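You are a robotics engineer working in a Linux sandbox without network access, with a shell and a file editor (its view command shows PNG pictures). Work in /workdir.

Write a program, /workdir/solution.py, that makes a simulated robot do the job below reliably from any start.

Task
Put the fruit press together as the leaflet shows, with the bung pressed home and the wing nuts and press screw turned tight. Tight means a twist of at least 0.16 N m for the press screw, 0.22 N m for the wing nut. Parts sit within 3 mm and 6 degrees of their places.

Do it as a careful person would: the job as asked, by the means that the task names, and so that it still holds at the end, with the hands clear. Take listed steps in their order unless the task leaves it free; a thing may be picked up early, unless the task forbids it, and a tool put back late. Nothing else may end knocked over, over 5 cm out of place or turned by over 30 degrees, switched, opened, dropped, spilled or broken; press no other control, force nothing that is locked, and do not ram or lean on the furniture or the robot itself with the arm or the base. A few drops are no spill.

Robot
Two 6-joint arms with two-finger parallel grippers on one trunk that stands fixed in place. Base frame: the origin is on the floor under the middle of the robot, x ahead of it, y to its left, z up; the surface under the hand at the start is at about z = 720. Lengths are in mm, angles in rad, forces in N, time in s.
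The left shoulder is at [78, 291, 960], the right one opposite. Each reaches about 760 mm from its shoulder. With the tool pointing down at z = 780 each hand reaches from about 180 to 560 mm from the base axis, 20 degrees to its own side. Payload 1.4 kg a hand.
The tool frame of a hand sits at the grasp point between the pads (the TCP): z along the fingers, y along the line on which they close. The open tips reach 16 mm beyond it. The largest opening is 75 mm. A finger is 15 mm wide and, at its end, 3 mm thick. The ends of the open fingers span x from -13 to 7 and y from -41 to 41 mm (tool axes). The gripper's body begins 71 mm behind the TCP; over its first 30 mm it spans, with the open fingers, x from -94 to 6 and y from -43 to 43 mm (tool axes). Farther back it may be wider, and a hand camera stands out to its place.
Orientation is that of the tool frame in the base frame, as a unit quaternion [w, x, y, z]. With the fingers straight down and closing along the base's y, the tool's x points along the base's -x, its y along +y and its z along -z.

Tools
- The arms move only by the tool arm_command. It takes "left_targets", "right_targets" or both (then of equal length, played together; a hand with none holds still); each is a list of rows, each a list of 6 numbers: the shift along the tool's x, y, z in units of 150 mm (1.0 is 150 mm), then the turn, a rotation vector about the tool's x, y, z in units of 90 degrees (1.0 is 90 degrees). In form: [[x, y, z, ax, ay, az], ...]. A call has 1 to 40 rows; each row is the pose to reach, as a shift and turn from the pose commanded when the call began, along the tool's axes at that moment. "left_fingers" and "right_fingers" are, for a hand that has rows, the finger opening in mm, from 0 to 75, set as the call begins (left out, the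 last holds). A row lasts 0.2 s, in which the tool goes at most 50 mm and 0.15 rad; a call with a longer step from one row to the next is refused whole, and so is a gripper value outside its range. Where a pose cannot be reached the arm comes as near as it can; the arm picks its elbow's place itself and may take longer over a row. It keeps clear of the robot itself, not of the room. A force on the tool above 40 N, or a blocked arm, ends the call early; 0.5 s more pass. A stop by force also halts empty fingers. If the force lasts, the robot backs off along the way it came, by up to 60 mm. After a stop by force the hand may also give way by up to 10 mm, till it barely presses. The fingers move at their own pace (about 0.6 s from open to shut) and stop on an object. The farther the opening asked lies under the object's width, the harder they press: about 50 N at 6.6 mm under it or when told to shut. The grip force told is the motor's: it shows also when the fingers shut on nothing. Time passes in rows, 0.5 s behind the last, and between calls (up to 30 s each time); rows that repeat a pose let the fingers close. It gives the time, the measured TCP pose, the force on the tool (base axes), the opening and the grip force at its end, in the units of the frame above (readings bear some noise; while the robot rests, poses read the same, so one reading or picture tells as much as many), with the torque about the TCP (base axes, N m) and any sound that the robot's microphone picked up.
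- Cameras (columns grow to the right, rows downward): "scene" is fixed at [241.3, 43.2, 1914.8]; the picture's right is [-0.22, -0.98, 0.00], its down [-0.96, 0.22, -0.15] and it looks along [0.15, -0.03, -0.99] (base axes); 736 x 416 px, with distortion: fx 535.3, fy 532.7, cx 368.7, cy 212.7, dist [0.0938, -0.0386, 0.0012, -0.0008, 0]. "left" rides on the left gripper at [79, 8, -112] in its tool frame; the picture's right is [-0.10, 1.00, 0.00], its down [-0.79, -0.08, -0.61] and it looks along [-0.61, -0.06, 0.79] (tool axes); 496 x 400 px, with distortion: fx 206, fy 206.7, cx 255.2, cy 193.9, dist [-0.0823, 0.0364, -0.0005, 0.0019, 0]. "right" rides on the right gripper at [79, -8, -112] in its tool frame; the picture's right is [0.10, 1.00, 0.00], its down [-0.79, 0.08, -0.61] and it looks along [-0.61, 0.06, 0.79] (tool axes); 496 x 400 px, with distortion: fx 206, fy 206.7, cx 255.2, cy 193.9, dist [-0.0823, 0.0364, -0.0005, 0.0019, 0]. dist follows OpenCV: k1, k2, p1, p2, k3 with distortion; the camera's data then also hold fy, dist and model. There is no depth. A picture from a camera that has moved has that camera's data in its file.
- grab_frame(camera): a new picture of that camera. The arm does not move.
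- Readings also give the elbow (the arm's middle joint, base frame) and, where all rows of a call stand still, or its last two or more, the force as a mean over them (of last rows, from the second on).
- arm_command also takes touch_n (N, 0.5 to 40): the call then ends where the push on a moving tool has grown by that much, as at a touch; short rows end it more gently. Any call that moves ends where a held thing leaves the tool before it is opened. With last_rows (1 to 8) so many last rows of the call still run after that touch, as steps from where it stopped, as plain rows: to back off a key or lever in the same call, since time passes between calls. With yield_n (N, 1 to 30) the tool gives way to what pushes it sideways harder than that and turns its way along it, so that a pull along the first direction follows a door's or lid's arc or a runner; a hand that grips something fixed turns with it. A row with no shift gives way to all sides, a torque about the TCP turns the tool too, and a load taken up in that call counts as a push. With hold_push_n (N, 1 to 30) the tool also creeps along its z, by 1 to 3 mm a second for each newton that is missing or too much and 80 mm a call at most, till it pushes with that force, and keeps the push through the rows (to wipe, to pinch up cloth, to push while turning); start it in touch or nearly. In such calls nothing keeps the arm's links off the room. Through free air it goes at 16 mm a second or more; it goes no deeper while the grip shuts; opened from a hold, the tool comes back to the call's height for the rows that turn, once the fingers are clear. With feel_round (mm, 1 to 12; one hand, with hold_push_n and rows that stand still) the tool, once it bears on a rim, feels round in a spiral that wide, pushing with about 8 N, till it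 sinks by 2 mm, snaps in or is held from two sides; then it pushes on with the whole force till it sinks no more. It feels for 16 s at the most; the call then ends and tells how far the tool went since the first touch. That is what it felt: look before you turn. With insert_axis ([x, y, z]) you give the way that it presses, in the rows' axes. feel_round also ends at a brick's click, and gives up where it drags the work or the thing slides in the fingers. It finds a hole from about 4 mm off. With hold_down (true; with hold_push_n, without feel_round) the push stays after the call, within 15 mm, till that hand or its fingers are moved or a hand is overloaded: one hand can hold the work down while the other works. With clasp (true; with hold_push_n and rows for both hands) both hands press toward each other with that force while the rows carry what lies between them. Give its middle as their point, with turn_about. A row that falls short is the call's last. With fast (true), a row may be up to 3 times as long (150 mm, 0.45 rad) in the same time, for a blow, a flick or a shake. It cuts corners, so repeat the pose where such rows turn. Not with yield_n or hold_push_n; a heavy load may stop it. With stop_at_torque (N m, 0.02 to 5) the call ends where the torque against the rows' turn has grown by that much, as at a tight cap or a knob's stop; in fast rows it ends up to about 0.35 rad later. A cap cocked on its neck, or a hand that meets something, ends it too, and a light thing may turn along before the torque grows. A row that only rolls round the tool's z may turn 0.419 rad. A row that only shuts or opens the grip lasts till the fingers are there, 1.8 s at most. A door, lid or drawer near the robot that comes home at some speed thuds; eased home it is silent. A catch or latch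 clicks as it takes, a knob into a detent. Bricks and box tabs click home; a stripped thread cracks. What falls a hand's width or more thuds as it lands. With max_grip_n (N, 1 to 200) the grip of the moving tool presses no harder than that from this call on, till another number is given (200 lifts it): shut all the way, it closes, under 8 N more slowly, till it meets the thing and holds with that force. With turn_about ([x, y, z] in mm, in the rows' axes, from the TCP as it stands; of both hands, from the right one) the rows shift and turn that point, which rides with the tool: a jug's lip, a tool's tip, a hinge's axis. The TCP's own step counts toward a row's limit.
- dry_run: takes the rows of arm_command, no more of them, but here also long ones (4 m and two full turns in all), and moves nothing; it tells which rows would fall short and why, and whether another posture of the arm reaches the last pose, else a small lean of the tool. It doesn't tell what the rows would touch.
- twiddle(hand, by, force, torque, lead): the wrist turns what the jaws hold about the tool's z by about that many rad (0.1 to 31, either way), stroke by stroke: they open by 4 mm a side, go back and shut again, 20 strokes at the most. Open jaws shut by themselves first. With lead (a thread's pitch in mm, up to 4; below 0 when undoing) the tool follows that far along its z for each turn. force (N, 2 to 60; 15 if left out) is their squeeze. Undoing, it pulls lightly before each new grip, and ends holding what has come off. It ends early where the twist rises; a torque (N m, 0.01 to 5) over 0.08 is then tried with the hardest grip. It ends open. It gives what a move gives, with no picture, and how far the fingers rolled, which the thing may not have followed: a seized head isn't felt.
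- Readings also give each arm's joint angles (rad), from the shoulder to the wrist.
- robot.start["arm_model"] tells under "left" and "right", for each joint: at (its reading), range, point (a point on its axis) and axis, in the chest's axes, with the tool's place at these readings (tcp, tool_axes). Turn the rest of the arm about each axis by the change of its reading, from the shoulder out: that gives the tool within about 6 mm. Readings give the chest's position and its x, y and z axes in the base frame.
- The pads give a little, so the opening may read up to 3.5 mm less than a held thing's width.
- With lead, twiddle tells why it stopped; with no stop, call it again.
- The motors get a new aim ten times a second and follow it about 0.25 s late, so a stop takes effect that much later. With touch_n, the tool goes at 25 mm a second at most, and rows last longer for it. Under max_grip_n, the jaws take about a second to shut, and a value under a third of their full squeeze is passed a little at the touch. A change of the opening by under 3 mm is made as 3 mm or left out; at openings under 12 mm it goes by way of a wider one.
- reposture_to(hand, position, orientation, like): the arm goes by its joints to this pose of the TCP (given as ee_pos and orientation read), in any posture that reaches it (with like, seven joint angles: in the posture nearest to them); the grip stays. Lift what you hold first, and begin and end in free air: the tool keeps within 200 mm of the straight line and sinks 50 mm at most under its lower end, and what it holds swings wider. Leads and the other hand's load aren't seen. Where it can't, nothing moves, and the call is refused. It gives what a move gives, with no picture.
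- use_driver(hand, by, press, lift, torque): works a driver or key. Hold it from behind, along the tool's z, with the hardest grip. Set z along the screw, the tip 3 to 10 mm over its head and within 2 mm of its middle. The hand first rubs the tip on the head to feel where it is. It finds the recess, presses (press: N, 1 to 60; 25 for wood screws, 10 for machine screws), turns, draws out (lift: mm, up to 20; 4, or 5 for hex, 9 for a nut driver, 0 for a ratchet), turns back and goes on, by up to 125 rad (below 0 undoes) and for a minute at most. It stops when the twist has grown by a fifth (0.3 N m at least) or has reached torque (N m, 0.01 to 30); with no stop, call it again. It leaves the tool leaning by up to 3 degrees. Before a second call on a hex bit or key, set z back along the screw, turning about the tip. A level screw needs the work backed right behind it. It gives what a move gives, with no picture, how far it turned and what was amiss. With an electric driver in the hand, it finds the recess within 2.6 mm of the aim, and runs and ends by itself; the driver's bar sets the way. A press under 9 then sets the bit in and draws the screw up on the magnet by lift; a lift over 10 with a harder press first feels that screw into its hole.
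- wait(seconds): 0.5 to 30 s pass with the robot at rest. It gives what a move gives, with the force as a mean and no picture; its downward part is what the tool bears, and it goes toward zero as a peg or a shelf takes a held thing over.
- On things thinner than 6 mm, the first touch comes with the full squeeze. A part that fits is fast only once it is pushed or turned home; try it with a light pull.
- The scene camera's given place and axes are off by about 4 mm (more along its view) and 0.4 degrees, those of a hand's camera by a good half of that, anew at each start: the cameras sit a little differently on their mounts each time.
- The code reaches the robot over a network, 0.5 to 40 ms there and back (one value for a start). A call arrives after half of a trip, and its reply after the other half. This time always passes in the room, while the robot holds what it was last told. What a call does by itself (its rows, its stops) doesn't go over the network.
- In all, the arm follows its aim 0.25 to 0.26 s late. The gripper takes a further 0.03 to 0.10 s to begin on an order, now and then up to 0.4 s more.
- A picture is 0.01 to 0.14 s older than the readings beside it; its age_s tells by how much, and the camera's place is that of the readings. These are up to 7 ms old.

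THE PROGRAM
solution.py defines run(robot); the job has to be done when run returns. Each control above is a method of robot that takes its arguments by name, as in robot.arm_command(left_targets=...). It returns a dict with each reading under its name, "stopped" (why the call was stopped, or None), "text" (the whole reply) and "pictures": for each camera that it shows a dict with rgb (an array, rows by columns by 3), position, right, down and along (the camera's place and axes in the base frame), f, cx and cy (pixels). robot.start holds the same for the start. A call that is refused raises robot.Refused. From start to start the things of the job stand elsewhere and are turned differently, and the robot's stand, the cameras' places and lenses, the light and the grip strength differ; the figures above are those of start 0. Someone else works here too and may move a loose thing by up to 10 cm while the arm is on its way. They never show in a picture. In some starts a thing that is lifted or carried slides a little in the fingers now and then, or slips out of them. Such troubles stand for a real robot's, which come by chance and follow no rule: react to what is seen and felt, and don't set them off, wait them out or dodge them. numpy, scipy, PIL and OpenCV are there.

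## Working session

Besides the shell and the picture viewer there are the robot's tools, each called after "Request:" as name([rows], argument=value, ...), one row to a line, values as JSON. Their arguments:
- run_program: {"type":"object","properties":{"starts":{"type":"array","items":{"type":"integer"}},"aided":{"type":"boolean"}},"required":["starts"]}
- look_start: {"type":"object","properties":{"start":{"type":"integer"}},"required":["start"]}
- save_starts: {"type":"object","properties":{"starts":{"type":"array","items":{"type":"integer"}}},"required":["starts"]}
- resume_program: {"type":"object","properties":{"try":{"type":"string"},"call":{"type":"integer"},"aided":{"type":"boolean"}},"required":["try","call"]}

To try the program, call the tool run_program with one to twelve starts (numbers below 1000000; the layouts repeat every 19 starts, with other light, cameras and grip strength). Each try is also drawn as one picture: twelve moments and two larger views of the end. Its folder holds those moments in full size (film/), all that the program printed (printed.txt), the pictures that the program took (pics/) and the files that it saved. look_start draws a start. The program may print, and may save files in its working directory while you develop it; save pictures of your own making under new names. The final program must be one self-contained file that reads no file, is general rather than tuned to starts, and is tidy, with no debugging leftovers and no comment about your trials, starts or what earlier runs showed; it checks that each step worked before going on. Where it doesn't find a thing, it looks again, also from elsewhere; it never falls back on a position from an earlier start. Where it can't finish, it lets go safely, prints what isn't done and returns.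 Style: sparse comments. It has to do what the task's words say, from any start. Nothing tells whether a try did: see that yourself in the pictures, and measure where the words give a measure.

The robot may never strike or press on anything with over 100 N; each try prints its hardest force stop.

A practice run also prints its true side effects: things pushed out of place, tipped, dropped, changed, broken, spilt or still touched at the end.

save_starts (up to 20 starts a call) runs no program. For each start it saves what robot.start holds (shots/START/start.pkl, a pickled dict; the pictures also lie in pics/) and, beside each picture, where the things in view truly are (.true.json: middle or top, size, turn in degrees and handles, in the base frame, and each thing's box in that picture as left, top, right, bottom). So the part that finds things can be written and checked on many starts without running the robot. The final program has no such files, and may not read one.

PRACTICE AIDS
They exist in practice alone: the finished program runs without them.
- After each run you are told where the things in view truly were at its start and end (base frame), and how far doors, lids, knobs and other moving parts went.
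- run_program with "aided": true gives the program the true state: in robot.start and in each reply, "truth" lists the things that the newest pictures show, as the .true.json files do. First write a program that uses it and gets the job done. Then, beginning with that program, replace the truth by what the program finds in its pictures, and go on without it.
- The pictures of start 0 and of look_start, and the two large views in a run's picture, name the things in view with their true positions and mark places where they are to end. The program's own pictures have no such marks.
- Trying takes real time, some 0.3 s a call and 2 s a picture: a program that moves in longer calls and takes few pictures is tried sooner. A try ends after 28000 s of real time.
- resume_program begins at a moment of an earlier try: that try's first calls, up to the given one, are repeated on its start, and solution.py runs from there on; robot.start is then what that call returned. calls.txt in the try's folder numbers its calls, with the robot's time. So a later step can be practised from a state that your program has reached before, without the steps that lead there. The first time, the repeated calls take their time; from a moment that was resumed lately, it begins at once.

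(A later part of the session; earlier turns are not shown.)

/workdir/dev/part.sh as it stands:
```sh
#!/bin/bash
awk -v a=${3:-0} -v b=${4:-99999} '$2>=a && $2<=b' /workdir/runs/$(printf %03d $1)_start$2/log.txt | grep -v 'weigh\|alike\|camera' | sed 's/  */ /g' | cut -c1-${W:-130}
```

View /workdir/tmp/a.png

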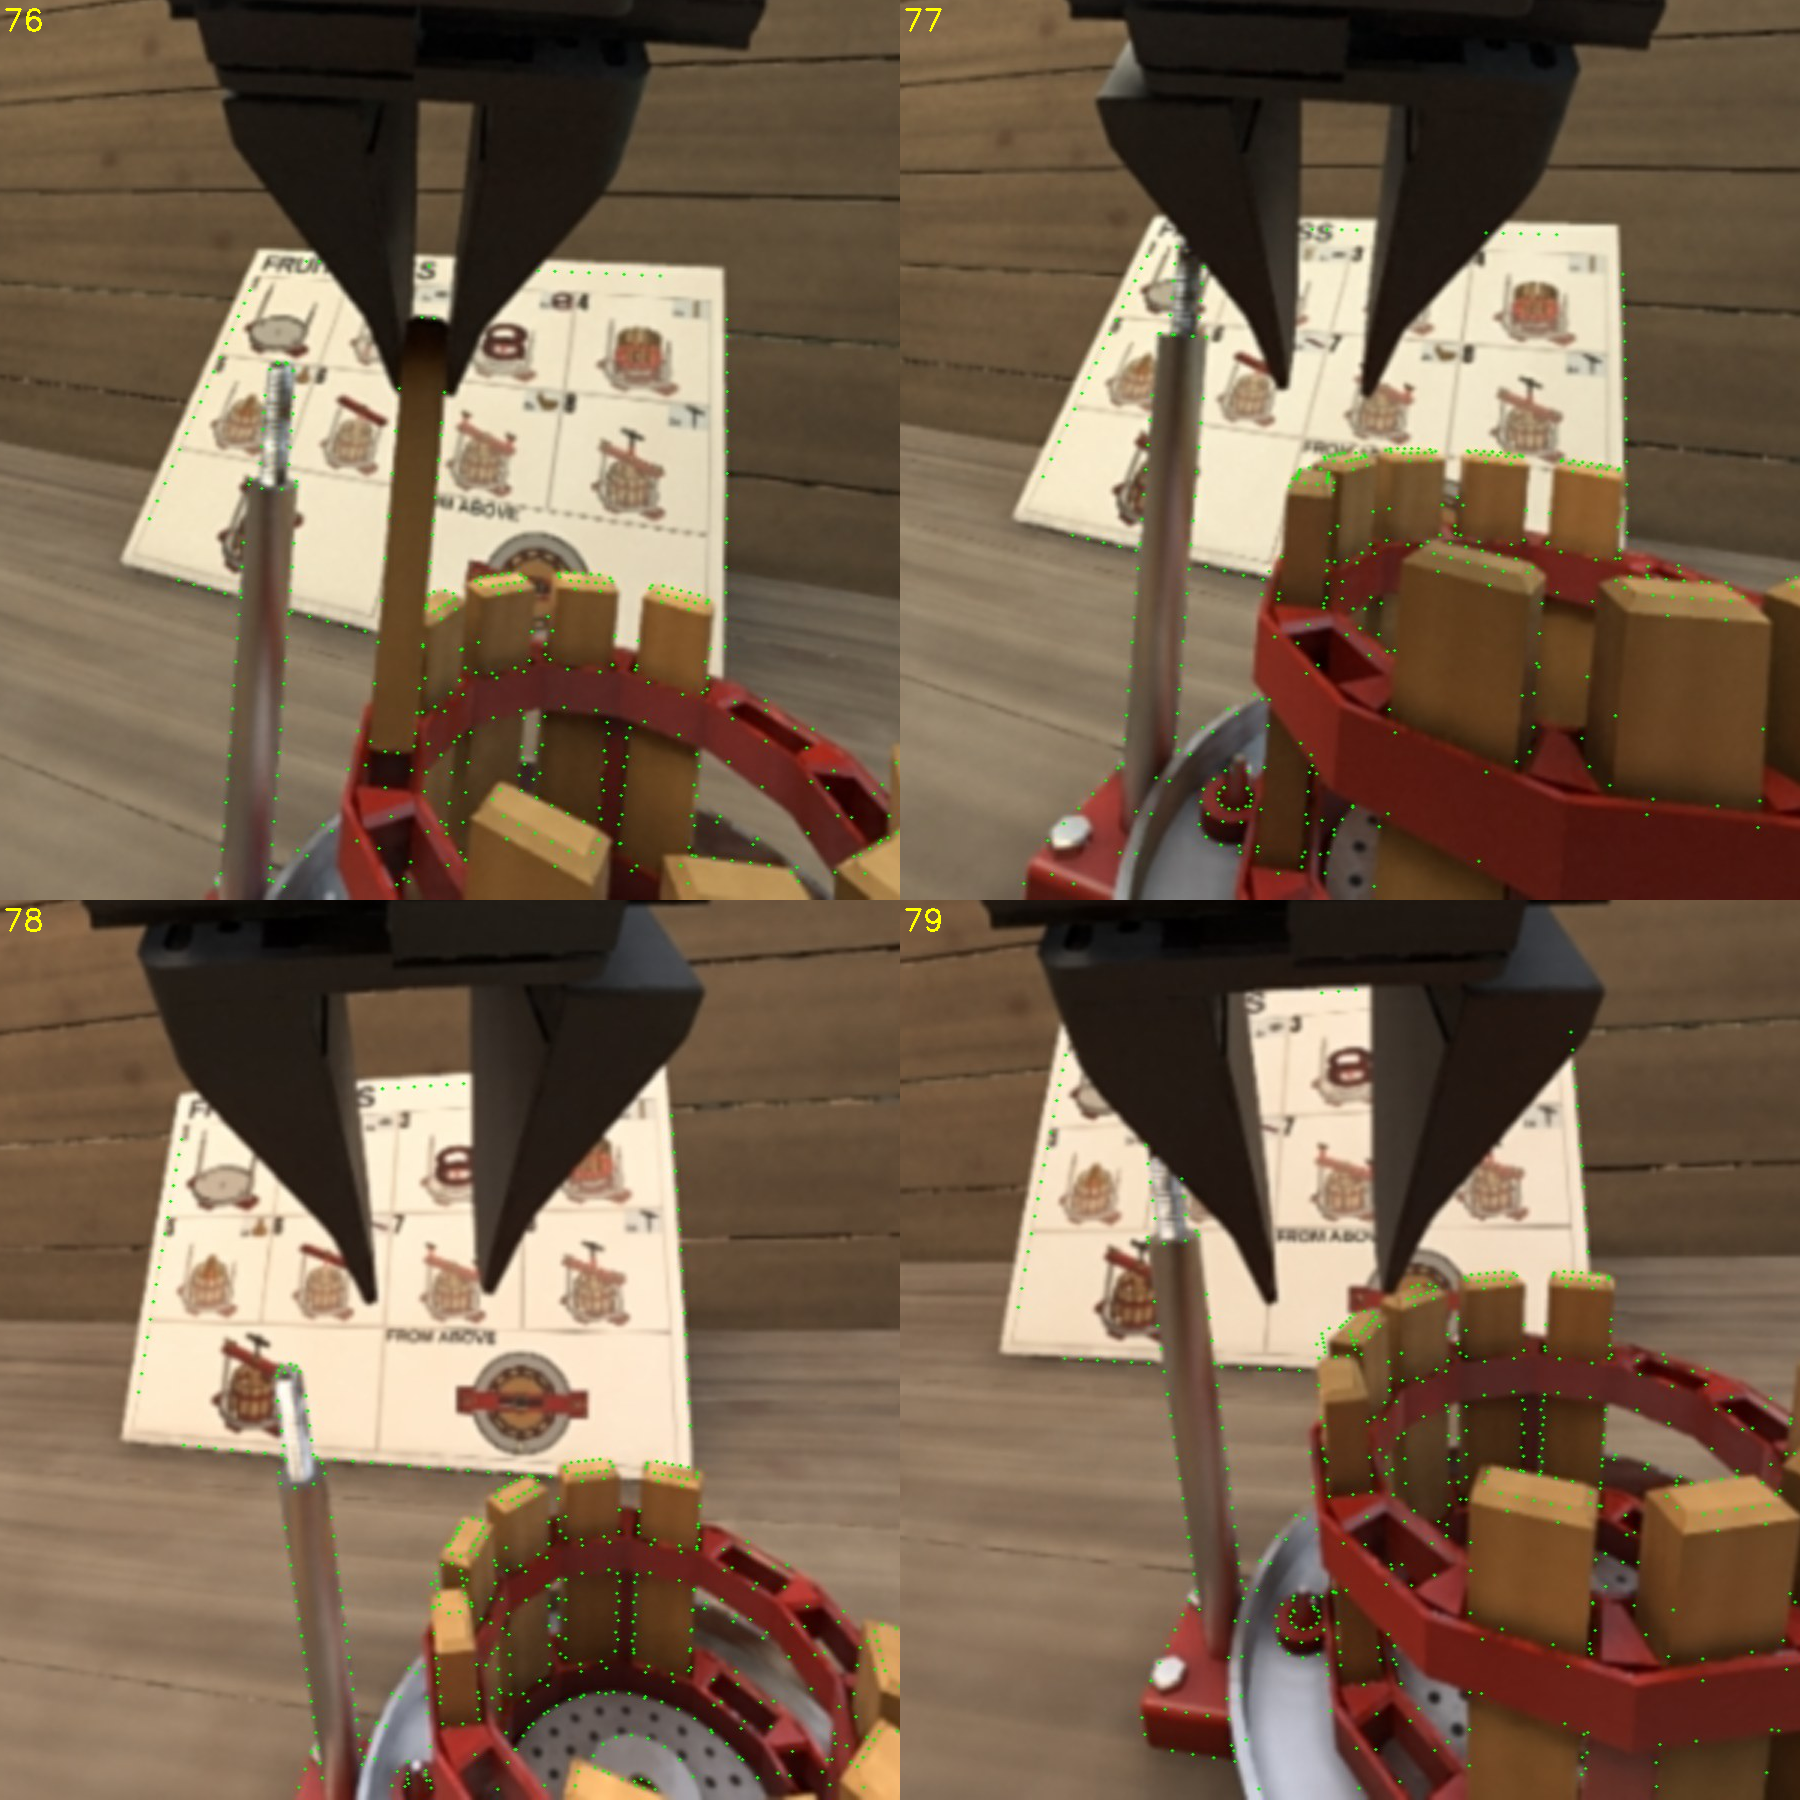

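```bash
cd /workdir; cat src/e_vision.py
```

```text
# ---------------------------------------------------------------- pictures

# Brightness, red to green and green to blue, as logarithms against the table: middle and spread.
COLOURS = {
    "steel": ((0.55, -0.145, -0.15), (0.5, 0.06, 0.06)),
    "brown": ((-0.7, 0.22, 0.2), (0.4, 0.09, 0.14)),
    "wood": ((-0.1, 0.17, 0.34), (0.5, 0.08, 0.11)),
    "red": ((-0.4, 0.8, 0.0), (0.9, 0.35, 0.2)),
    "black": ((-0.7, -0.11, -0.12), (0.45, 0.07, 0.07)),
    "brass": ((0.2, 0.06, 0.55), (0.9, 0.09, 0.22)),
    "cream": ((0.85, -0.12, -0.02), (0.35, 0.06, 0.07)),
}
WORK_AREA = (240.0, 770.0, -560.0, 620.0)


def around(point, half):
    return point[0] - half, point[0] + half, point[1] - half, point[1] + half


class View:
    def __init__(self, picture, mount, q, balls):
        self.mount, self.q, self.balls, self.correction = mount, q, balls, mount.correction
        self.pose = self.camera(mount.errors)
        self.focal = np.array([picture["f"], picture.get("fy", picture["f"])])
        self.centre = np.array([picture["cx"], picture["cy"]], float)
        self.dist = np.array(picture.get("dist", np.zeros(5)), float)
        self.rgb = cv2.GaussianBlur(picture["rgb"].astype(np.float32), (0, 0), 0.6)
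        self.root = np.sqrt(self.rgb + 10)
        self.size = np.array(self.rgb.shape[1::-1])
        self.maps = {}

    def camera(self, errors):
        return self.correction @ self.mount.camera(self.q, errors)

    @property
    def eye(self):
        return self.pose[:3, 3]

    def project(self, points):
        local = (points - self.eye) @ self.pose[:3, :3]
        depth = np.maximum(local[..., 2], 1e-3)
        x, y = (np.clip(local[..., i] / depth, -2, 2) for i in (0, 1))
        k1, k2, p1, p2, k3 = self.dist
        r = x * x + y * y
        g = np.maximum(1 + r * (k1 + r * (k2 + r * k3)), 0.7) + 2 * (p1 * y + p2 * x)
        return np.stack([x * g + p2 * r, y * g + p1 * r], -1) * self.focal + self.centre

    def inside(self, uv):
        return ((uv > 3) & (uv < self.size - 4)).all(-1)

    def open_to(self, points):
        """Which points are in the picture and not behind an arm."""
        clear = self.inside(self.project(points))
        balls = carry(self.pose, self.balls[:, :3]) - self.eye
        clear[clear] = ~pierced(points[clear] - self.eye, balls, self.balls[:, 3]).any(1)
        return clear

    def sample(self, image, uv, method=cv2.INTER_LINEAR):
        uv = uv.astype(np.float32)
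        return np.concatenate([cv2.remap(image, uv[i:i + 30000], None, method) for i in range(0, len(uv), 30000)])

    def pixel_size(self, point):
        return np.linalg.norm(point - self.eye) / self.focal[0]

    def table_tone(self):
        table = at_height(grid(np.arange(290, 660, 15), np.arange(-400, 500, 15)), TABLE)
        return np.median(np.log(self.sample(self.rgb, self.project(table[self.open_to(table)])[None])[0] + 8), 0)

    def colour(self, name):
        """How much each pixel looks like the colour, 0 to 1."""
        if "tone" not in self.maps:
            logs = np.log(self.rgb + 8) - self.mount.tone
            self.maps["tone"] = logs @ np.float32([[1 / 3, 1, 0], [1 / 3, -1, 1], [1 / 3, 0, -1]])
        if name not in self.maps:
            middle, width = np.float32(COLOURS[name])
            self.maps[name] = np.exp(-0.25 * (((self.maps["tone"] - middle) / width) ** 2).sum(2) ** 1.5)
        return self.maps[name]

    def grain(self, blur):
        """The direction of the edge at each pixel, as a vector at twice its angle."""
        if blur not in self.maps:
            gx, gy = (cv2.Sobel(self.root, -1, i, 1 - i) / 8 for i in (1, 0))
            tensor = np.dstack([(gx * gx - gy * gy).sum(2), 2 * (gx * gy).sum(2), (gx * gx + gy * gy).sum(2)])
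            tensor /= tensor[..., 2:] + 0.12
            self.maps[blur] = cv2.GaussianBlur(tensor[..., :2], (0, 0), blur)
        return self.maps[blur]

    def normals(self, points, tangents):
        along = unit(self.project(points + 0.5 * tangents) - self.project(points))
        return along[..., ::-1] * [-1, 1]

    def support(self, points, normals, blur):
        """Summed agreement of the picture with each set of edge points."""
        grain = self.sample(self.grain(blur), self.project(points).reshape(-1, points.shape[-2], 2))
        nx, ny = np.moveaxis(normals, -1, 0)
        grain = grain.reshape(points.shape[:-1] + (2,))
        return (grain[..., 0] * (nx * nx - ny * ny) + grain[..., 1] * 2 * nx * ny).sum(-1)

    def match(self, uv, normals, reach):
        """How far along its normal the nearest clear edge lies from each point, and how clear it is."""
        steps = np.arange(-reach - 1.5, reach + 1.51, 0.5)
        lines = uv[:, None] + normals[:, None] * steps[:, None]
        along = normals[:, None, ::-1] * [1, -1]
        profile = sum(self.sample(self.root, lines + k * along, cv2.INTER_CUBIC) for k in (-1, 0, 1)) / 3
        slope = np.linalg.norm(profile[:, 2:] - profile[:, :-2], axis=2)
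        peak = (slope[:, 1:-1] >= slope[:, 2:]) & (slope[:, 1:-1] > slope[:, :-2])
        merit = peak * np.minimum(slope[:, 1:-1], 1.5) * np.exp(-(steps[2:-2] / reach) ** 2)
        i, j = np.arange(len(uv)), merit.argmax(1) + 1
        a, b, c = slope[i, j - 1], slope[i, j], slope[i, j + 1]
        fine = np.clip(0.25 * (a - c) / np.minimum(a - 2 * b + c, -1e-6), -0.5, 0.5)
        return steps[j + 1] + fine, peak.any(1) * np.clip((b - 0.15) / 0.5, 0, 1)


class Room:
    """What stands where, and the fitting of that to pictures."""

    def __init__(self, arms):
        self.arms, self.things, self.area = arms, [], WORK_AREA

    def add(self, part, local=None, holder=None):
        self.things.append(Thing(part, local, holder))
        return self.things[-1]

    def known(self):
        return [thing for thing in self.things if thing.found]

    def hidden(self, eye, points, things):
        hidden = np.zeros(len(points), bool)
        if things:
            poses = np.array([thing.pose for thing in things])
            middles = carry(poses, [[thing.part.middle] for thing in things])[:, 0]
            near = pierced(points - eye, middles - eye, np.array([thing.part.size for thing in things]))
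            for thing, M, rays in zip(things, inv(poses), near.T):
                rays = rays & ~hidden
                if rays.any():
                    hidden[rays] = thing.part.hides(carry(M, eye), carry(M, points[rays]))
        return hidden

    def covered(self, view, points, things=None):
        covered = ~view.open_to(points)
        covered[~covered] = self.hidden(view.eye, points[~covered], self.known() if things is None else things)
        return covered

    def outline(self, view, things):
        """The edge points of things that the view shows, their directions and whose they are."""
        points, tangents, owners = [np.zeros((0, 3))], [np.zeros((0, 3))], [np.zeros(0, int)]
        for k, thing in enumerate(things):
            M = thing.pose
            p, t = thing.part.edges(carry(inv(M), view.eye))
            points.append(carry(M, p))
            tangents.append(t @ M[:3, :3].T)
            owners.append(np.full(len(p), k))
        points, tangents, owners = np.vstack(points), np.vstack(tangents), np.concatenate(owners)
        shown = ~self.covered(view, points) & (np.abs((unit(points - view.eye) * tangents).sum(1)) < 0.985)
        return points[shown], tangents[shown], owners[shown]

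    def family(self, thing):
        return [other for other in self.known() if other.rides(thing)]

    def agreement(self, views, *things):
        """How well the views bear the things out, 0 to 1, and how many edge points they show of them."""
        hits, count = 0.0, 0
        for view in views:
            points, tangents, _ = self.outline(view, things)
            if len(points):
                normals = view.normals(points, tangents)
                gap, weight = view.match(view.project(points), normals, 1.5)
                grain = view.sample(view.grain(0.5), view.project(points)[None])[0]
                lined_up = (grain * np.c_[normals[:, 0] ** 2 - normals[:, 1] ** 2, 2 * normals.prod(1)]).sum(1)
                hits += ((weight > 0.05) * (lined_up > 0.5 * np.linalg.norm(grain, axis=1)) * np.exp(-(gap / 0.9) ** 4)).sum()
                count += len(points)
        return hits / (count + 3), count

    def hues(self, views, thing, spots, screens):
        """For each spot of the thing that the screens leave in sight, how much it has the thing's colour."""
        values, spots = [], carry(thing.pose, spots)
        for view in views if len(spots) else []:
            shown = spots[~self.covered(view, spots, screens)]
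            if len(shown):
                values += list(view.sample(view.colour(thing.part.colour), view.project(shown)[None])[0])
        return np.array(values)

    def tint(self, views, thing):
        values = self.hues(views, thing, thing.part.spots, [other for other in self.known() if other is not thing])
        return values.sum() / (len(values) + 1)

    def shade(self, views, point):
        """How bright a small spot is against the surface round it, as a logarithm."""
        probes, ratios = point + at_height(np.r_[ngon(2, 4), ngon(10, 8)], 0), [0.0]
        for view in views:
            if view.open_to(probes).all():
                light = np.log(view.sample(view.rgb, view.project(probes)[None])[0].mean(1) + 8)
                ratios.append(light[:4].mean() - np.median(light[4:]))
        return np.mean(ratios)

    def adjust(self, views, movers, marks=(), reaches=(3, 2, 1.5), learn=False):
        """Fits the movers (thing: spread) to the views. With marks, things that stay, it fits the cameras too."""
        things = [t for t in self.known() if t in marks or any(t.rides(mover) for mover in movers)]
        cameras = learn or bool(marks)
        mounts = list(dict.fromkeys(view.mount for view in views)) if cameras else []
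        bases = {**movers, **{m: np.linalg.cholesky(m.doubt) for m in mounts},
                 **{view: view.mount.jitter for view in views if cameras}}
        ends = np.cumsum([basis.shape[1] for basis in bases.values()])
        slot = {key: slice(end - basis.shape[1], end) for (key, basis), end in zip(bases.items(), ends)}
        x, first = np.zeros(ends[-1]), {thing: thing.pose for thing in movers}
        links = {view: np.zeros((6, len(x))) for view in views}
        given = {view: view.camera(view.mount.errors) for view in views}
        for view in views if cameras else []:
            probes = [view.camera(view.mount.errors + 0.01 * d) for d in bases[view.mount].T]
            links[view][:, slot[view.mount]] = 100 * displacement(given[view], np.array(probes)).T
            links[view][:, slot[view]] = bases[view]
        if cameras:
            stack = np.vstack([links[view] / np.repeat([1, 0.003], 3)[:, None] for view in views])
            moved = np.concatenate([displacement(given[view], view.pose) / np.repeat([1, 0.003], 3) for view in views])
            x = np.linalg.solve(stack.T @ stack + 1e-3 * np.eye(len(x)), stack.T @ moved)

        def apply():
            for thing, basis in movers.items():
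                thing.put(displaced(first[thing], basis @ x[slot[thing]]), thing.holder)
            for view in views if cameras else []:
                errors = view.mount.errors + bases[view.mount] @ x[slot[view.mount]]
                view.pose = displaced(view.camera(errors), bases[view] @ x[slot[view]])

        information = np.eye(len(x))
        for reach in reaches:
            found = {}
            for view in views:
                points, tangents, owners = self.outline(view, things)
                if len(points):
                    uv, normals = view.project(points), view.normals(points, tangents)
                    gap, weight = view.match(uv, normals, reach)
                    local = inv(np.array([t.pose for t in things]))[owners] @ np.c_[points, np.ones(len(uv))][..., None]
                    found[view] = local, owners, uv + normals * gap[:, None], normals, weight
            for _ in range(2):
                information, pull = np.eye(len(x)), -x
                poses = np.array([thing.pose for thing in things])
                for view, (local, owners, target, normals, weight) in found.items():
                    points = (poses[owners] @ local)[:, :3, 0]
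                    uv = view.project(points)
                    gap = ((target - uv) * normals).sum(1)
                    rate = np.stack([((view.project(points + d) - uv) * normals).sum(1) for d in 0.1 * np.eye(3)], 1) * 10
                    J = -np.c_[rate, np.cross(points - view.eye, rate)] @ links[view]
                    for thing, basis in movers.items():
                        own = np.array([t.rides(thing) for t in things])[owners]
                        J[own, slot[thing]] = np.c_[rate, np.cross(points - thing.pose[:3, 3], rate)][own] @ basis
                    w = weight / (1 + (gap / (0.3 * reach)) ** 2) ** 2 / 0.6 ** 2
                    information = information + J.T @ (J * w[:, None])
                    pull = pull + J.T @ (w * gap)
                x = x + np.linalg.solve(information, pull)
                apply()
        doubt = np.linalg.inv(information)
        for mount in mounts if learn else []:
            mount.errors = mount.errors + bases[mount] @ x[slot[mount]]
            mount.doubt = bases[mount] @ doubt[slot[mount], slot[mount]] @ bases[mount].T

    def swivel(self, view, things, limit):
        """Turns the view's camera, by up to limit degrees, to where it best shows the things."""
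        for half, step, blur in ((limit, 0.9, 2.5), (1.0, 0.33, 1.0)):
            points, tangents, _ = self.outline(view, things)
            if len(points) < 30:
                return
            thin = len(points) // 160 + 1
            points, tangents = points[::thin], tangents[::thin]
            spins = turn(np.radians(grid(span(half, step), span(half, step), span(half, 2 * step))) @ view.pose[:3, :3].T)
            scores = view.support((points - view.eye) @ spins + view.eye, view.normals(points, tangents), blur)
            view.pose = pose(spins[scores.argmax()] @ view.pose[:3, :3], view.eye)

    def choose(self, views, thing, poses, blur):
        """Puts the thing at the one of these poses that the views bear out best."""
        moves, scores = poses @ inv(thing.pose), np.zeros(len(poses))
        for view in views:
            points, tangents, _ = self.outline(view, self.family(thing))
            if len(points) > 5:
                thin = len(points) // 100 + 1
                for i in range(0, len(poses), 1500):
                    M = moves[i:i + 1500]
                    moved = carry(M, points[::thin])
                    normals = view.normals(moved, tangents[::thin] @ np.swapaxes(M[:, :3, :3], 1, 2))
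                    scores[i:i + 1500] += view.support(moved, normals, blur)
        if scores.any():
            thing.put(poses[scores.argmax()], thing.holder)

    def best_views(self, views, point, size, n=3):
        """The views that show the place most closely."""
        probes = point + np.r_[at_height(ngon(0.6 * size, 6), 0), [12 * UP]]
        merits = [(~self.covered(view, probes)).mean() ** 2 / view.pixel_size(point) for view in views]
        return [views[i] for i in np.argsort(merits)[::-1][:n] if merits[i] > 0]

    def silhouette(self, view, things):
        mask = np.zeros(view.rgb.shape[:2], np.uint8)
        for thing in things:
            for solid in thing.part.solids:
                corners = carry(thing.pose, solid)
                if ((corners - view.eye) @ view.pose[:3, 2]).min() > 20:
                    cv2.fillConvexPoly(mask, cv2.convexHull(np.int32(view.project(corners).round())), 1)
        return mask

    def vacant(self, view):
        """The pixels that show none of the known things."""
        return np.float32(1 - cv2.dilate(self.silhouette(view, self.known()), np.ones((3, 3))))

    def spill(self, view, thing):
        """How much the thing's colour goes on beyond its outline."""
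        gaps = cv2.distanceTransform(1 - self.silhouette(view, [thing]), cv2.DIST_L2, 3)
        pixel = view.pixel_size(thing.middle)
        band = (gaps > 1.5 + 2 / pixel) & (gaps < 3 + 9 / pixel) & (self.vacant(view) > 0)
        return view.colour(thing.part.colour)[band].sum() / (band.sum() + 10)

    def hints(self, views, thing, area, level):
        """Places in the area where the colours suggest the thing, best first, each with a way to lie."""
        (x0, y0), (x1, y1) = np.maximum(area, self.area)[::2], np.minimum(area, self.area)[1::2]
        step = 1.5 if thing.part.small else 3.0
        xs, ys = np.arange(x0, max(x1, x0 + 20), step), np.arange(y0, max(y1, y0 + 20), step)
        places, hints = grid(xs, ys), []
        masks = [self.vacant(view) if level == TABLE else np.ones_like(view.rgb[..., 0]) for view in views]
        for rest, period, face in thing.part.rests:
            points = at_height(places, level + face)
            coarse = points.reshape(len(xs), len(ys), 3)[2::4, 2::4]
            total, weights = 0.0, 5e-2
            for view, mask in zip(views, masks):
                shown = np.float32(view.open_to(coarse.reshape(-1, 3))).reshape(coarse.shape[:2])
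                if shown.any():
                    uv = view.project(points).reshape(len(xs), len(ys), 2)
                    weight = cv2.resize(shown, uv.shape[1::-1]) * view.sample(mask, uv) / view.pixel_size(points.mean(0))
                    total, weights = total + weight * view.sample(view.colour(thing.part.colour), uv), weights + weight
            if np.ndim(total) == 0:
                break
            plan, best = np.float32(total / weights), np.zeros((len(xs), len(ys)), np.float32)
            half = int(thing.part.size / step) + 8
            for yaw in np.arange(0, period or 1, 15):
                mask = np.zeros((2 * half + 1,) * 2, np.uint8)
                for solid in thing.part.solids:
                    corners = carry(pose(rz(yaw)) @ rest, solid)[:, 1::-1] / step + half
                    cv2.fillConvexPoly(mask, cv2.convexHull(np.int32(corners.round())), 1)
                ring = cv2.dilate(mask, np.ones((11, 11))) - cv2.dilate(mask, np.ones((3, 3)))
                best = np.maximum(best, cv2.filter2D(plan, -1, np.float32(mask / mask.sum() - 0.8 * ring / ring.sum())))
            peaks = np.flatnonzero((best == cv2.dilate(best, np.ones((13, 13)))) & (best > 0.06))
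            hints += [(best.flat[i], places[i], rest, period) for i in peaks]
        return [hint[1:] for hint in sorted(hints, key=lambda hint: -hint[0])]

    def try_at(self, views, thing, place, rest, period, level, half):
        """Tries all turns and small shifts of the thing about a place, and leaves it at the best."""
        pixel = min(view.pixel_size(np.r_[place, level]) for view in views)
        step = max(1.5 * pixel, half / 5)
        shifts = at_height(grid(span(half, step), span(half, step)), 0)
        turns = span(15, min(15, np.degrees(1.5 * step / thing.part.size))) if period else np.zeros(1)
        best = (-np.inf,)
        for yaw in np.arange(0, period or 1, 30):
            thing.put(pose(rz(yaw), (*place, level)) @ rest)
            centre, scores, count = np.r_[place, level], 0.0, 15
            for view in views:
                points, tangents, _ = self.outline(view, self.family(thing))
                if len(points):
                    thin = len(points) // 120 + 1
                    spun = (points[::thin] - centre) @ np.swapaxes(rz(turns), 1, 2) + centre
                    normals = view.normals(spun, tangents[::thin] @ np.swapaxes(rz(turns), 1, 2))
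                    scores = scores + view.support(spun[:, None] + shifts[:, None], normals[:, None], 1.0)
                    count += spun.shape[1]
            if count > 15 and scores.max() / count > best[0]:
                i, j = np.unravel_index(scores.argmax(), scores.shape)
                best = scores.max() / count, pose(rz(yaw + turns[i]), centre + shifts[j]) @ rest
        if len(best) > 1:
            thing.put(best[1])

    def merit(self, views, thing):
        fit, count = self.agreement(views, thing)
        colour = self.tint(views, thing) - (2 * self.spill(views[0], thing) if thing.part.slim else 0)
        return fit * np.clip(0.5 + colour / 0.4, 0, 1) * min(1.0, count / 50 if len(views) > 1 else count / 25)

    def evidence(self, view, thing, unseen=1.0):
        """How well edges and colour bear the thing out, if the view shows enough of it."""
        fit, count = self.agreement([view], thing)
        return fit + min(self.tint([view], thing), 0.2) if count > 15 else unseen

    def absent(self, view, thing):
        """Whether the view plainly shows the thing's place without it."""
        others, place = [other for other in self.known() if not other.rides(thing)], thing.local
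        if self.covered(view, carry(thing.pose, thing.part.spots), others).mean() > 0.3 or self.tint([view], thing) > 0.08:
            return False
        fit = self.agreement([view], thing)[0]
        self.adjust([view], {thing: spread(3, 3, 1, az=3)}, reaches=(6, 4, 2))
        fit, thing.local = max(fit, self.agreement([view], thing)[0] - 0.1), place
        return fit < 0.2

    def refine(self, views, thing, reaches=(3, 2, 1.5)):
        """Fits a thing that rests on something level, also in the turns that look alike, and tells how well it fits."""
        freedom = np.c_[spread(4, 4, 0.4, az=8), spread_about(thing.pose, thing.pose, az=5 * thing.part.small)]
        self.adjust(views, {thing: freedom}, reaches=reaches)
        first, floor, results = thing.pose, thing.corners[:, 2].min(), []
        shifts = pose(p=at_height(grid(span(5, 1), span(5, 1)), 0))
        for other in [None] + [np.eye(4)] * thing.part.small + thing.part.alike:
            if other is not None:
                thing.put(first @ other, thing.holder)
                if thing.corners[:, 2].min() < floor - 1:
                    continue
                if thing.part.small:
                    self.choose(views, thing, shifts @ thing.pose, 1.0)
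                self.adjust(views, {thing: freedom}, reaches=reaches)
            fit, count = self.agreement(views, thing)
            signs = self.hues(views, thing, thing.part.telltale, self.known()) - 0.3
            stays = other is None or np.trace(other) > 3.99
            results.append(((fit - 0.3) * count + 8 * signs.sum() + 30 * self.tint(views, thing) + 5 * stays, thing.local))
        dbg("  alike", np.array([result[0] for result in results])) if thing.part.alike else None
        thing.local = max(results, key=lambda result: result[0])[1]
        return self.merit(views, thing)

    def search(self, views, thing, area=WORK_AREA, level=TABLE, least=0.42, shun=()):
        """Looks for the thing, unless it is borne out best where it is. If it isn't found, it keeps no place."""
        best, known = (least, None), thing.pose if thing.found else None
        thing.local = thing.holder = None
        taken = self.known()
        hints = [hint for hint in self.hints(views, thing, area, level)
                 if self.room_at(np.r_[hint[0], level + 5], taken) > 0
                 and all(np.linalg.norm(hint[0] - place[:2]) > 15 for place in shun)]
        for hint in [None] * (known is not None) + hints[:3 + 2 * len(thing.part.rests)]:
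            if best[0] > 0.62 and (len(thing.part.rests) == 1 or np.linalg.norm(hint[0] - best[1][:2, 3]) > 25):
                continue
            thing.local = None
            near = self.best_views(views, np.r_[hint[0] if hint else known[:2, 3], level + 15], thing.part.size)
            if not near:
                continue
            if hint:
                self.try_at(near, thing, *hint, level, 6 + thing.part.size / 8)
            else:
                thing.put(known)
            merit = self.refine(near, thing) + 0.03 * (hint is None)
            dbg("  try", thing, merit)
            if merit > best[0] and self.room_at(carry(thing.pose, thing.part.spots), taken) > -1.5:
                best = merit, thing.pose
        thing.local = best[1]
        return thing.found

    def reconsider(self, view, thing, least):
        """Looks for a loose thing anew, in all its ways to lie, where it is taken to be."""
        level, place = thing.corners[:, 2].min(), thing.local
        if not self.search([view], thing, around(thing.middle, 30 + thing.part.size / 2), level if level > TABLE + 8 else TABLE, least):
            thing.local = place
            return False
        return True

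    def room_at(self, points, things):
        points = np.atleast_2d(points)
        return self.clearance(np.c_[points, np.zeros(len(points))], things, floor=False)

    def clearance(self, balls, things, cap=40.0, floor=True):
        """The least distance of each set of balls from the things and the table."""
        flat = balls.reshape(-1, 4)
        gaps = np.minimum(flat[:, 2] - flat[:, 3] - TABLE, cap) if floor else np.full(len(flat), cap)
        for thing in things:
            reach = thing.part.size + cap + flat[:, 3]
            near = np.flatnonzero(((flat[:, :3] - thing.middle) ** 2).sum(1) < reach ** 2)
            for frame, (hx, hy, hz, corner, wall) in thing.part.bulk if len(near) else []:
                x, y, z = (np.abs(carry(inv(thing.pose @ frame), flat[near, :3])) - [hx - corner, hy - corner, hz]).T
                side = np.hypot(np.maximum(x, 0), np.maximum(y, 0)) + np.minimum(np.maximum(x, y), 0) - corner
                side = np.maximum(side, -side - wall)
                gap = np.hypot(np.maximum(side, 0), np.maximum(z, 0)) + np.minimum(np.maximum(side, z), 0)
                gaps[near] = np.minimum(gaps[near], gap - flat[near, 3])
        return gaps.reshape(balls.shape[:-1]).min(-1)
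```

```bash
cd /workdir; W=150 dev/part.sh 52 15 690 860 | grep -v 'in hand'; W=150 dev/part.sh 52 7 975 1070
```

```text
369/75 697 off [-4.84 0.05 1.59]
374/76 702 off [ 1.32 -1.34 -0.39]
376/76 704 settled [ 0.26 0.31 -0.09]
377/76 706 lower 54.09 [ -0.27 -4.76 -56.92] [0.5 1.1 0.8]
378/76 708 lower 36.92 [ -0.59 -4.44 -42.29] [0.4 1.3 5.7]
379/76 712 wiggle [ -0.14 -3.49 -40.05] [ 0.2 -0.8 1.6]
380/76 714 lower 20.05 [ -0.34 -4.47 -32.99] [ 0.6 -1.8 8.3]
381/76 718 wiggle [ -0.01 -4.49 -33.67] [-4. -5. 0.6]
382/76 722 wiggle [ -0.11 -4.59 -33.45] [-3.4 -4.7 1.6]
383/76 726 wiggle [ 0.32 -4.11 -30.8 ] [-2.5 -3.3 1.6]
384/76 730 wiggle [ 0.44 -3.95 -29.41] [-3.1 -2.7 0.9]
385/76 735 wiggle [ 0.57 -3.87 -27.65] [-3.3 -4.8 1. ]
386/76 736 lower 7.65 [ -0.03 -4.64 -26.71] [-0.7 -2.4 10.2]
387/76 740 wiggle [ 0.63 -3.95 -25.61] [-3.3 -3. 1.6]
388/76 745 wiggle [ 0.3 -4.18 -26.49] [-3.6 -4.2 1.5]
388/76 745 FAILED the stave doesn't go in
389/76 747 plan stave 4.22 carries 1 right tilts (hd 74 tilt 34) (hd 73 tilt 33) width 11.20 to [440.7 122.5 754.3 yaw -15.1 slant 0.0]
393/78 750 off [-0.89 -0.73 -0.99]
396/78 754 settled [0.36 0.54 0.88]
397/78 756 lower 53.12 [ 1.71 1.1 -62.25] [-0.7 -2.2 5.9]
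398/78 760 wiggle [ 0.99 0.9 -63.53] [-2.9 -2.3 3.1]
399/78 764 wiggle [ 1.17 0.59 -63.44] [-3.9 -4.1 1.1]
400/78 768 wiggle [ 0.52 -0.63 -63.53] [-1.9 -3.1 2.1]
401/78 772 wiggle [ 0.15 -0.55 -62.63] [-1.9 -3.8 1.3]
402/78 777 wiggle [ 0.43 -0.06 -62.57] [-2.3 -3.3 2.9]
403/78 781 wiggle [ -0.11 -0.83 -63.61] [-3.9 -5. 1.6]
404/78 785 wiggle [ 0.27 -1.13 -63.56] [-3.5 -3.3 1. ]
405/78 789 wiggle [ 0.49 -0.88 -62.47] [-3.9 -4.5 1.5]
405/78 789 FAILED the stave doesn't go in
406/78 791 plan stave 5.31 carries 1 right tilts (hd 73 tilt 32) (hd 73 tilt 32) width 11.20 to [440.7 122.5 754.3 yaw -15.1 slant 0.0]
410/80 794 off [-1.25 -1.7 -4.53]
414/80 799 settled [1.29 0.77 0.27]
415/80 801 lower 53.73 [ -2.53 -1.31 -66.33] [1.1 1.5 0.3]
416/80 805 wiggle [ -1.01 0.58 -65. ] [ 0.1 -1.4 4.6]
417/80 809 wiggle [ -0.35 0.4 -64.02] [-0.9 -1.3 3.1]
418/80 813 wiggle [ 0.19 -0.3 -64.08] [-0.8 -2. 2.6]
419/80 818 wiggle [ 0.32 -1.16 -65.1 ] [1.1 0.2 2.8]
420/80 822 wiggle [ 0.28 -0.41 -64.18] [-0.4 -0.7 2.5]
421/80 826 wiggle [ 0.52 -0.34 -63.82] [-1.1 -1.9 3.7]
422/80 830 wiggle [ 0.37 -0.77 -64.91] [-3.1 -3.9 0.9]
423/80 834 wiggle [ 0.61 -0.98 -64.92] [-2.1 -3.3 2.2]
423/80 834 FAILED the stave doesn't go in
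424/80 836 plan stave 5.74 carries 2 right tilts (hd 73 tilt 31) (hd 88 tilt 30) width 11.20 to [494.7 -84.2 724.9 yaw -0.2 slant 0.0]
428/82 842 off [-0.25 -3.38 -0.7 ]
432/82 847 settled [ 0.39 -0.2 0.16]
433/82 849 lower 14.84 [ -0.62 -0.17 -21.95] [ 0.1 -0.6 1.3]
434/82 853 wiggle [ 0.09 2.69 -13.7 ] [2.2 1.4 0. ]
435/82 854 lower -2 [-0.12 0.48 -0.09] [-0.3 -1. 3.3]
439/83 858 PLACED stave[495.9 -85.2 725.0 yaw 0.2 slant 0.3] [-0.08 -0.04 -0.03 0.24 0.16 0.31] 0.56 39
439/83 858 PLACED stave[495.9 -85.2 758.7 yaw 0.2 slant 0.3] [-0.09 -0.1 33.67 0.15 0.3 0.35] 0.41 46
591/127 977 spot cross beam[372.3 55.6 720.2 yaw 112.3 slant 0.0] 0.84 68 0.71
593/128 979 spot cross beam[372.1 56.2 720.2 yaw 112.5 slant 0.0] 0.70 95 0.42
597/128 985 at grasp [ 0.85 -0.07 -0.3 ]
598/128 986 gap 31.80 32 [ 1.35 0.54 -0.48]
601/129 991 in hand [ 1.1 -0.7 -0.23 0.71 0.47 -0.12] 0.55 0.55 67
604/130 994 in hand [ 0.42 0.11 -0.24 0.09 0.17 -0.19] 0.58 0.58 66
604/130 994 off [ 1.8 -1.52 1.24]
606/130 997 settled [ 0.18 -0.43 0.17]
607/130 999 lower 23.83 [ -0.64 0.17 -33.5 ] [-0.1 1.8 4.1]
608/130 1003 wiggle [ -1.09 0.05 -33.37] [ 1.5 -0.9 -0.7]
609/130 1007 wiggle [ -1.11 0.07 -33.19] [ 3.5 -2.2 -0.4]
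610/130 1011 wiggle [ -0.42 -0.07 -33.03] [ 4.4 -1.2 0.4]
611/130 1015 wiggle [ -0.64 -0.03 -32.8 ] [ 2.7 -1.8 1.1]
612/130 1019 wiggle [ -0.4 -0.02 -32.81] [ 3.5 -0.9 0.3]
613/130 1023 wiggle [ 0.46 0.33 -33.1 ] [ 3.2 -2.2 0.9]
614/130 1027 wiggle [ 0.69 0.22 -33.24] [ 2.1 -1.5 -0.8]
615/130 1032 wiggle [ 0.64 0.24 -34.17] [ 1.7 -1.7 -1.4]
615/130 1032 FAILED the cross beam doesn't go in
615/130 1032 plan cross beam 3.50 carries 1 left tilts (hd -89 tilt 51) (hd -89 tilt 51) width 33.80 to [493.8 61.9 874.2 yaw 90.2 slant 0.0]
617/131 1033 in hand [-0.36 0.3 0.33 -0.34 1.43 0.12] 0.47 0.60 65
620/132 1036 in hand [-0.05 -0.07 -0.04 -0.12 0.01 0.13] 0.61 0.61 66
620/132 1036 off [0.08 0.13 2.67]
622/132 1039 settled [0.24 0.35 0.07]
623/132 1041 lower 23.93 [ 2.05 -1.27 -29.05] [-0.2 2.3 0.9]
624/132 1045 wiggle [ 1.06 -3.89 -26.6 ] [ 1.2 -0.2 -4.6]
625/132 1046 lower 6.60 [ 1.82 -2.49 -8.26] [-0.1 2.9 -0.4]
626/132 1048 lower -2 [ 1.81 -2.51 -0.75] [0.4 3.6 2.3]
630/133 1052 PLACED cross beam[493.8 62.1 874.5 yaw 90.4 slant 0.2] [ 0.24 0.06 0.23 0.25 -0. 0.2 ] 0.65 89
630/133 1052 PLACED cross beam[493.7 61.9 878.9 yaw 90.1 slant 0.2] [ 0.05 0.11 4.66 0.02 -0.19 -0.11] 0.25 89
631/133 1054 SAVE 18 cross beam
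631/133 1054 plan wing nut 2.21 carries 1 left tilts (hd -43 tilt 30) (hd -75 tilt 30) width 40 to [493.5 161.9 897.2 yaw 15.2 slant 0.0]
633/134 1057 try wing nut[397.4 293.0 719.9 yaw 47.7 slant 0.0] 0.74
633/134 1057 try wing nut[397.4 293.0 719.9 yaw 47.7 slant 0.0] 0.72
633/134 1057 try wing nut[391.5 297.4 733.6 yaw 50.8 slant 124.9] 0.39
633/134 1057 try wing nut[390.8 300.6 728.4 yaw 43.3 slant 90.0] 0.39
633/134 1057 spot wing nut[397.4 293.0 719.9 yaw 47.7 slant 0.0] 0.71 85 0.42
635/135 1060 try wing nut[397.3 293.2 719.8 yaw 47.7 slant 0.0] 0.74
635/135 1060 try wing nut[397.2 293.3 720.0 yaw 47.9 slant 0.0] 0.72
635/135 1060 try wing nut[384.8 281.8 733.5 yaw 104.4 slant 125.0] 0.22
635/135 1060 try wing nut[391.3 301.8 728.4 yaw 40.3 slant 90.0] 0.33
635/135 1060 spot wing nut[397.3 293.2 719.8 yaw 47.7 slant 0.0] 0.71 83 0.31
638/135 1064 at grasp [-0.41 -0.52 -0.6 ]
639/135 1066 on table [ 1.2 -1.11 3.24] 3.57
641/135 1068 gap 38.90 40 [ 0.49 -0.78 2.77]
```

```bash
cd /workdir; W=250 dev/part.sh 52 9 990 1030;  W=150 dev/part.sh 52 9 790 850
```

```text
633/132 991 at grasp [-0.31 0.43 -0.42]
634/132 992 gap 10.20 11 [-0.91 0.62 -0.73]
637/133 998 in hand [ 0.69 0. 0.05 -0.19 0.85 -0.2 ] 0.62 0.61 51
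638/133 1001 settled [ 1.35 -1.39 0.28]
642/133 1006 back out 21
643/133 1007 STOPPED None ["row 3 (row 3: the arm would meet the robot's body; short by 5.0 mm and 0.0 rad)"]
647/133 1011 FAILED the arm was stopped
648/133 1014 SAVE 17 cross beam
648/133 1014 plan cross beam 2.50 carries 1 right tilts (hd 98 tilt 35) (hd 90 tilt 35) width 32 to [494.8 -39.7 874.6 yaw 90.2 slant 0.0]
650/134 1018 spot cross beam[353.6 -89.0 720.0 yaw 97.7 slant 0.0] 0.88 84 0.29
652/135 1020 spot cross beam[353.9 -90.0 720.0 yaw 97.5 slant 0.0] 0.87 96 0.47
653/135 1022 at grasp [ 0.05 -0.96 0.71]
654/135 1023 gap 32.00 32 [-0.04 -1.55 0.34]
657/136 1028 in hand [-0.02 0.31 -0.73 0.23 0.19 -0.5 ] 0.80 0.80 96
495/107 793 ram at [ 0.78 -0.18 0. ] [ 3.65 -3.98 -0.12] 0.30 42
505/108 804 ram at [ 0.49 -0.96 0. ] [-1.28 2.36 -0.11] 0.46 44
514/109 813 ram at [-0.95 0.65 -0. ] [-1.72 0.41 0.07] 0.53 39
521/110 820 ram at [-0.4 -0.13 0. ] [ 4.19 -2.19 -0.06] 0.37 43
528/111 826 ram at [ 0.81 -0.76 -0. ] [-3.58 1.89 -0.07] 0.53 42
530/112 829 PLACED press ram[490.5 -37.8 766.3 yaw 0.2 slant 0.9] [-0.72 0.04 -0.23 -0.84 -0.36 0. ] 0.75 46
530/112 829 PLACED press ram[490.9 -37.7 774.8 yaw 0.2 slant 0.9] [-0.32 0.13 8.27 -0.74 -0.57 0. ] 0.44 52
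531/112 831 FAILED the press ram is off centre
531/112 831 plan press ram 2.00 carries 1 right tilts (hd 0 tilt 25) (hd 0 tilt 25) width 29.60 to [494.8 -39.7 766.6 yaw 0.2 slant 0.0]
534/113 840 spot press ram[490.5 -37.9 766.2 yaw 0.2 slant 0.2] 0.73 55 0.26
536/114 842 spot press ram[490.4 -37.8 766.3 yaw 0.2 slant 0.4] 0.72 54 0.24
540/114 848 at grasp [-0.45 -0.3 -1.2 ]
541/114 849 gap 29.10 29.60 [-0.47 0.58 -0.6 ]
542/115 849 in hand [-0.23 0.31 -1.62 0.56 -1.25 -0.26] 0.37 0.56 33
```

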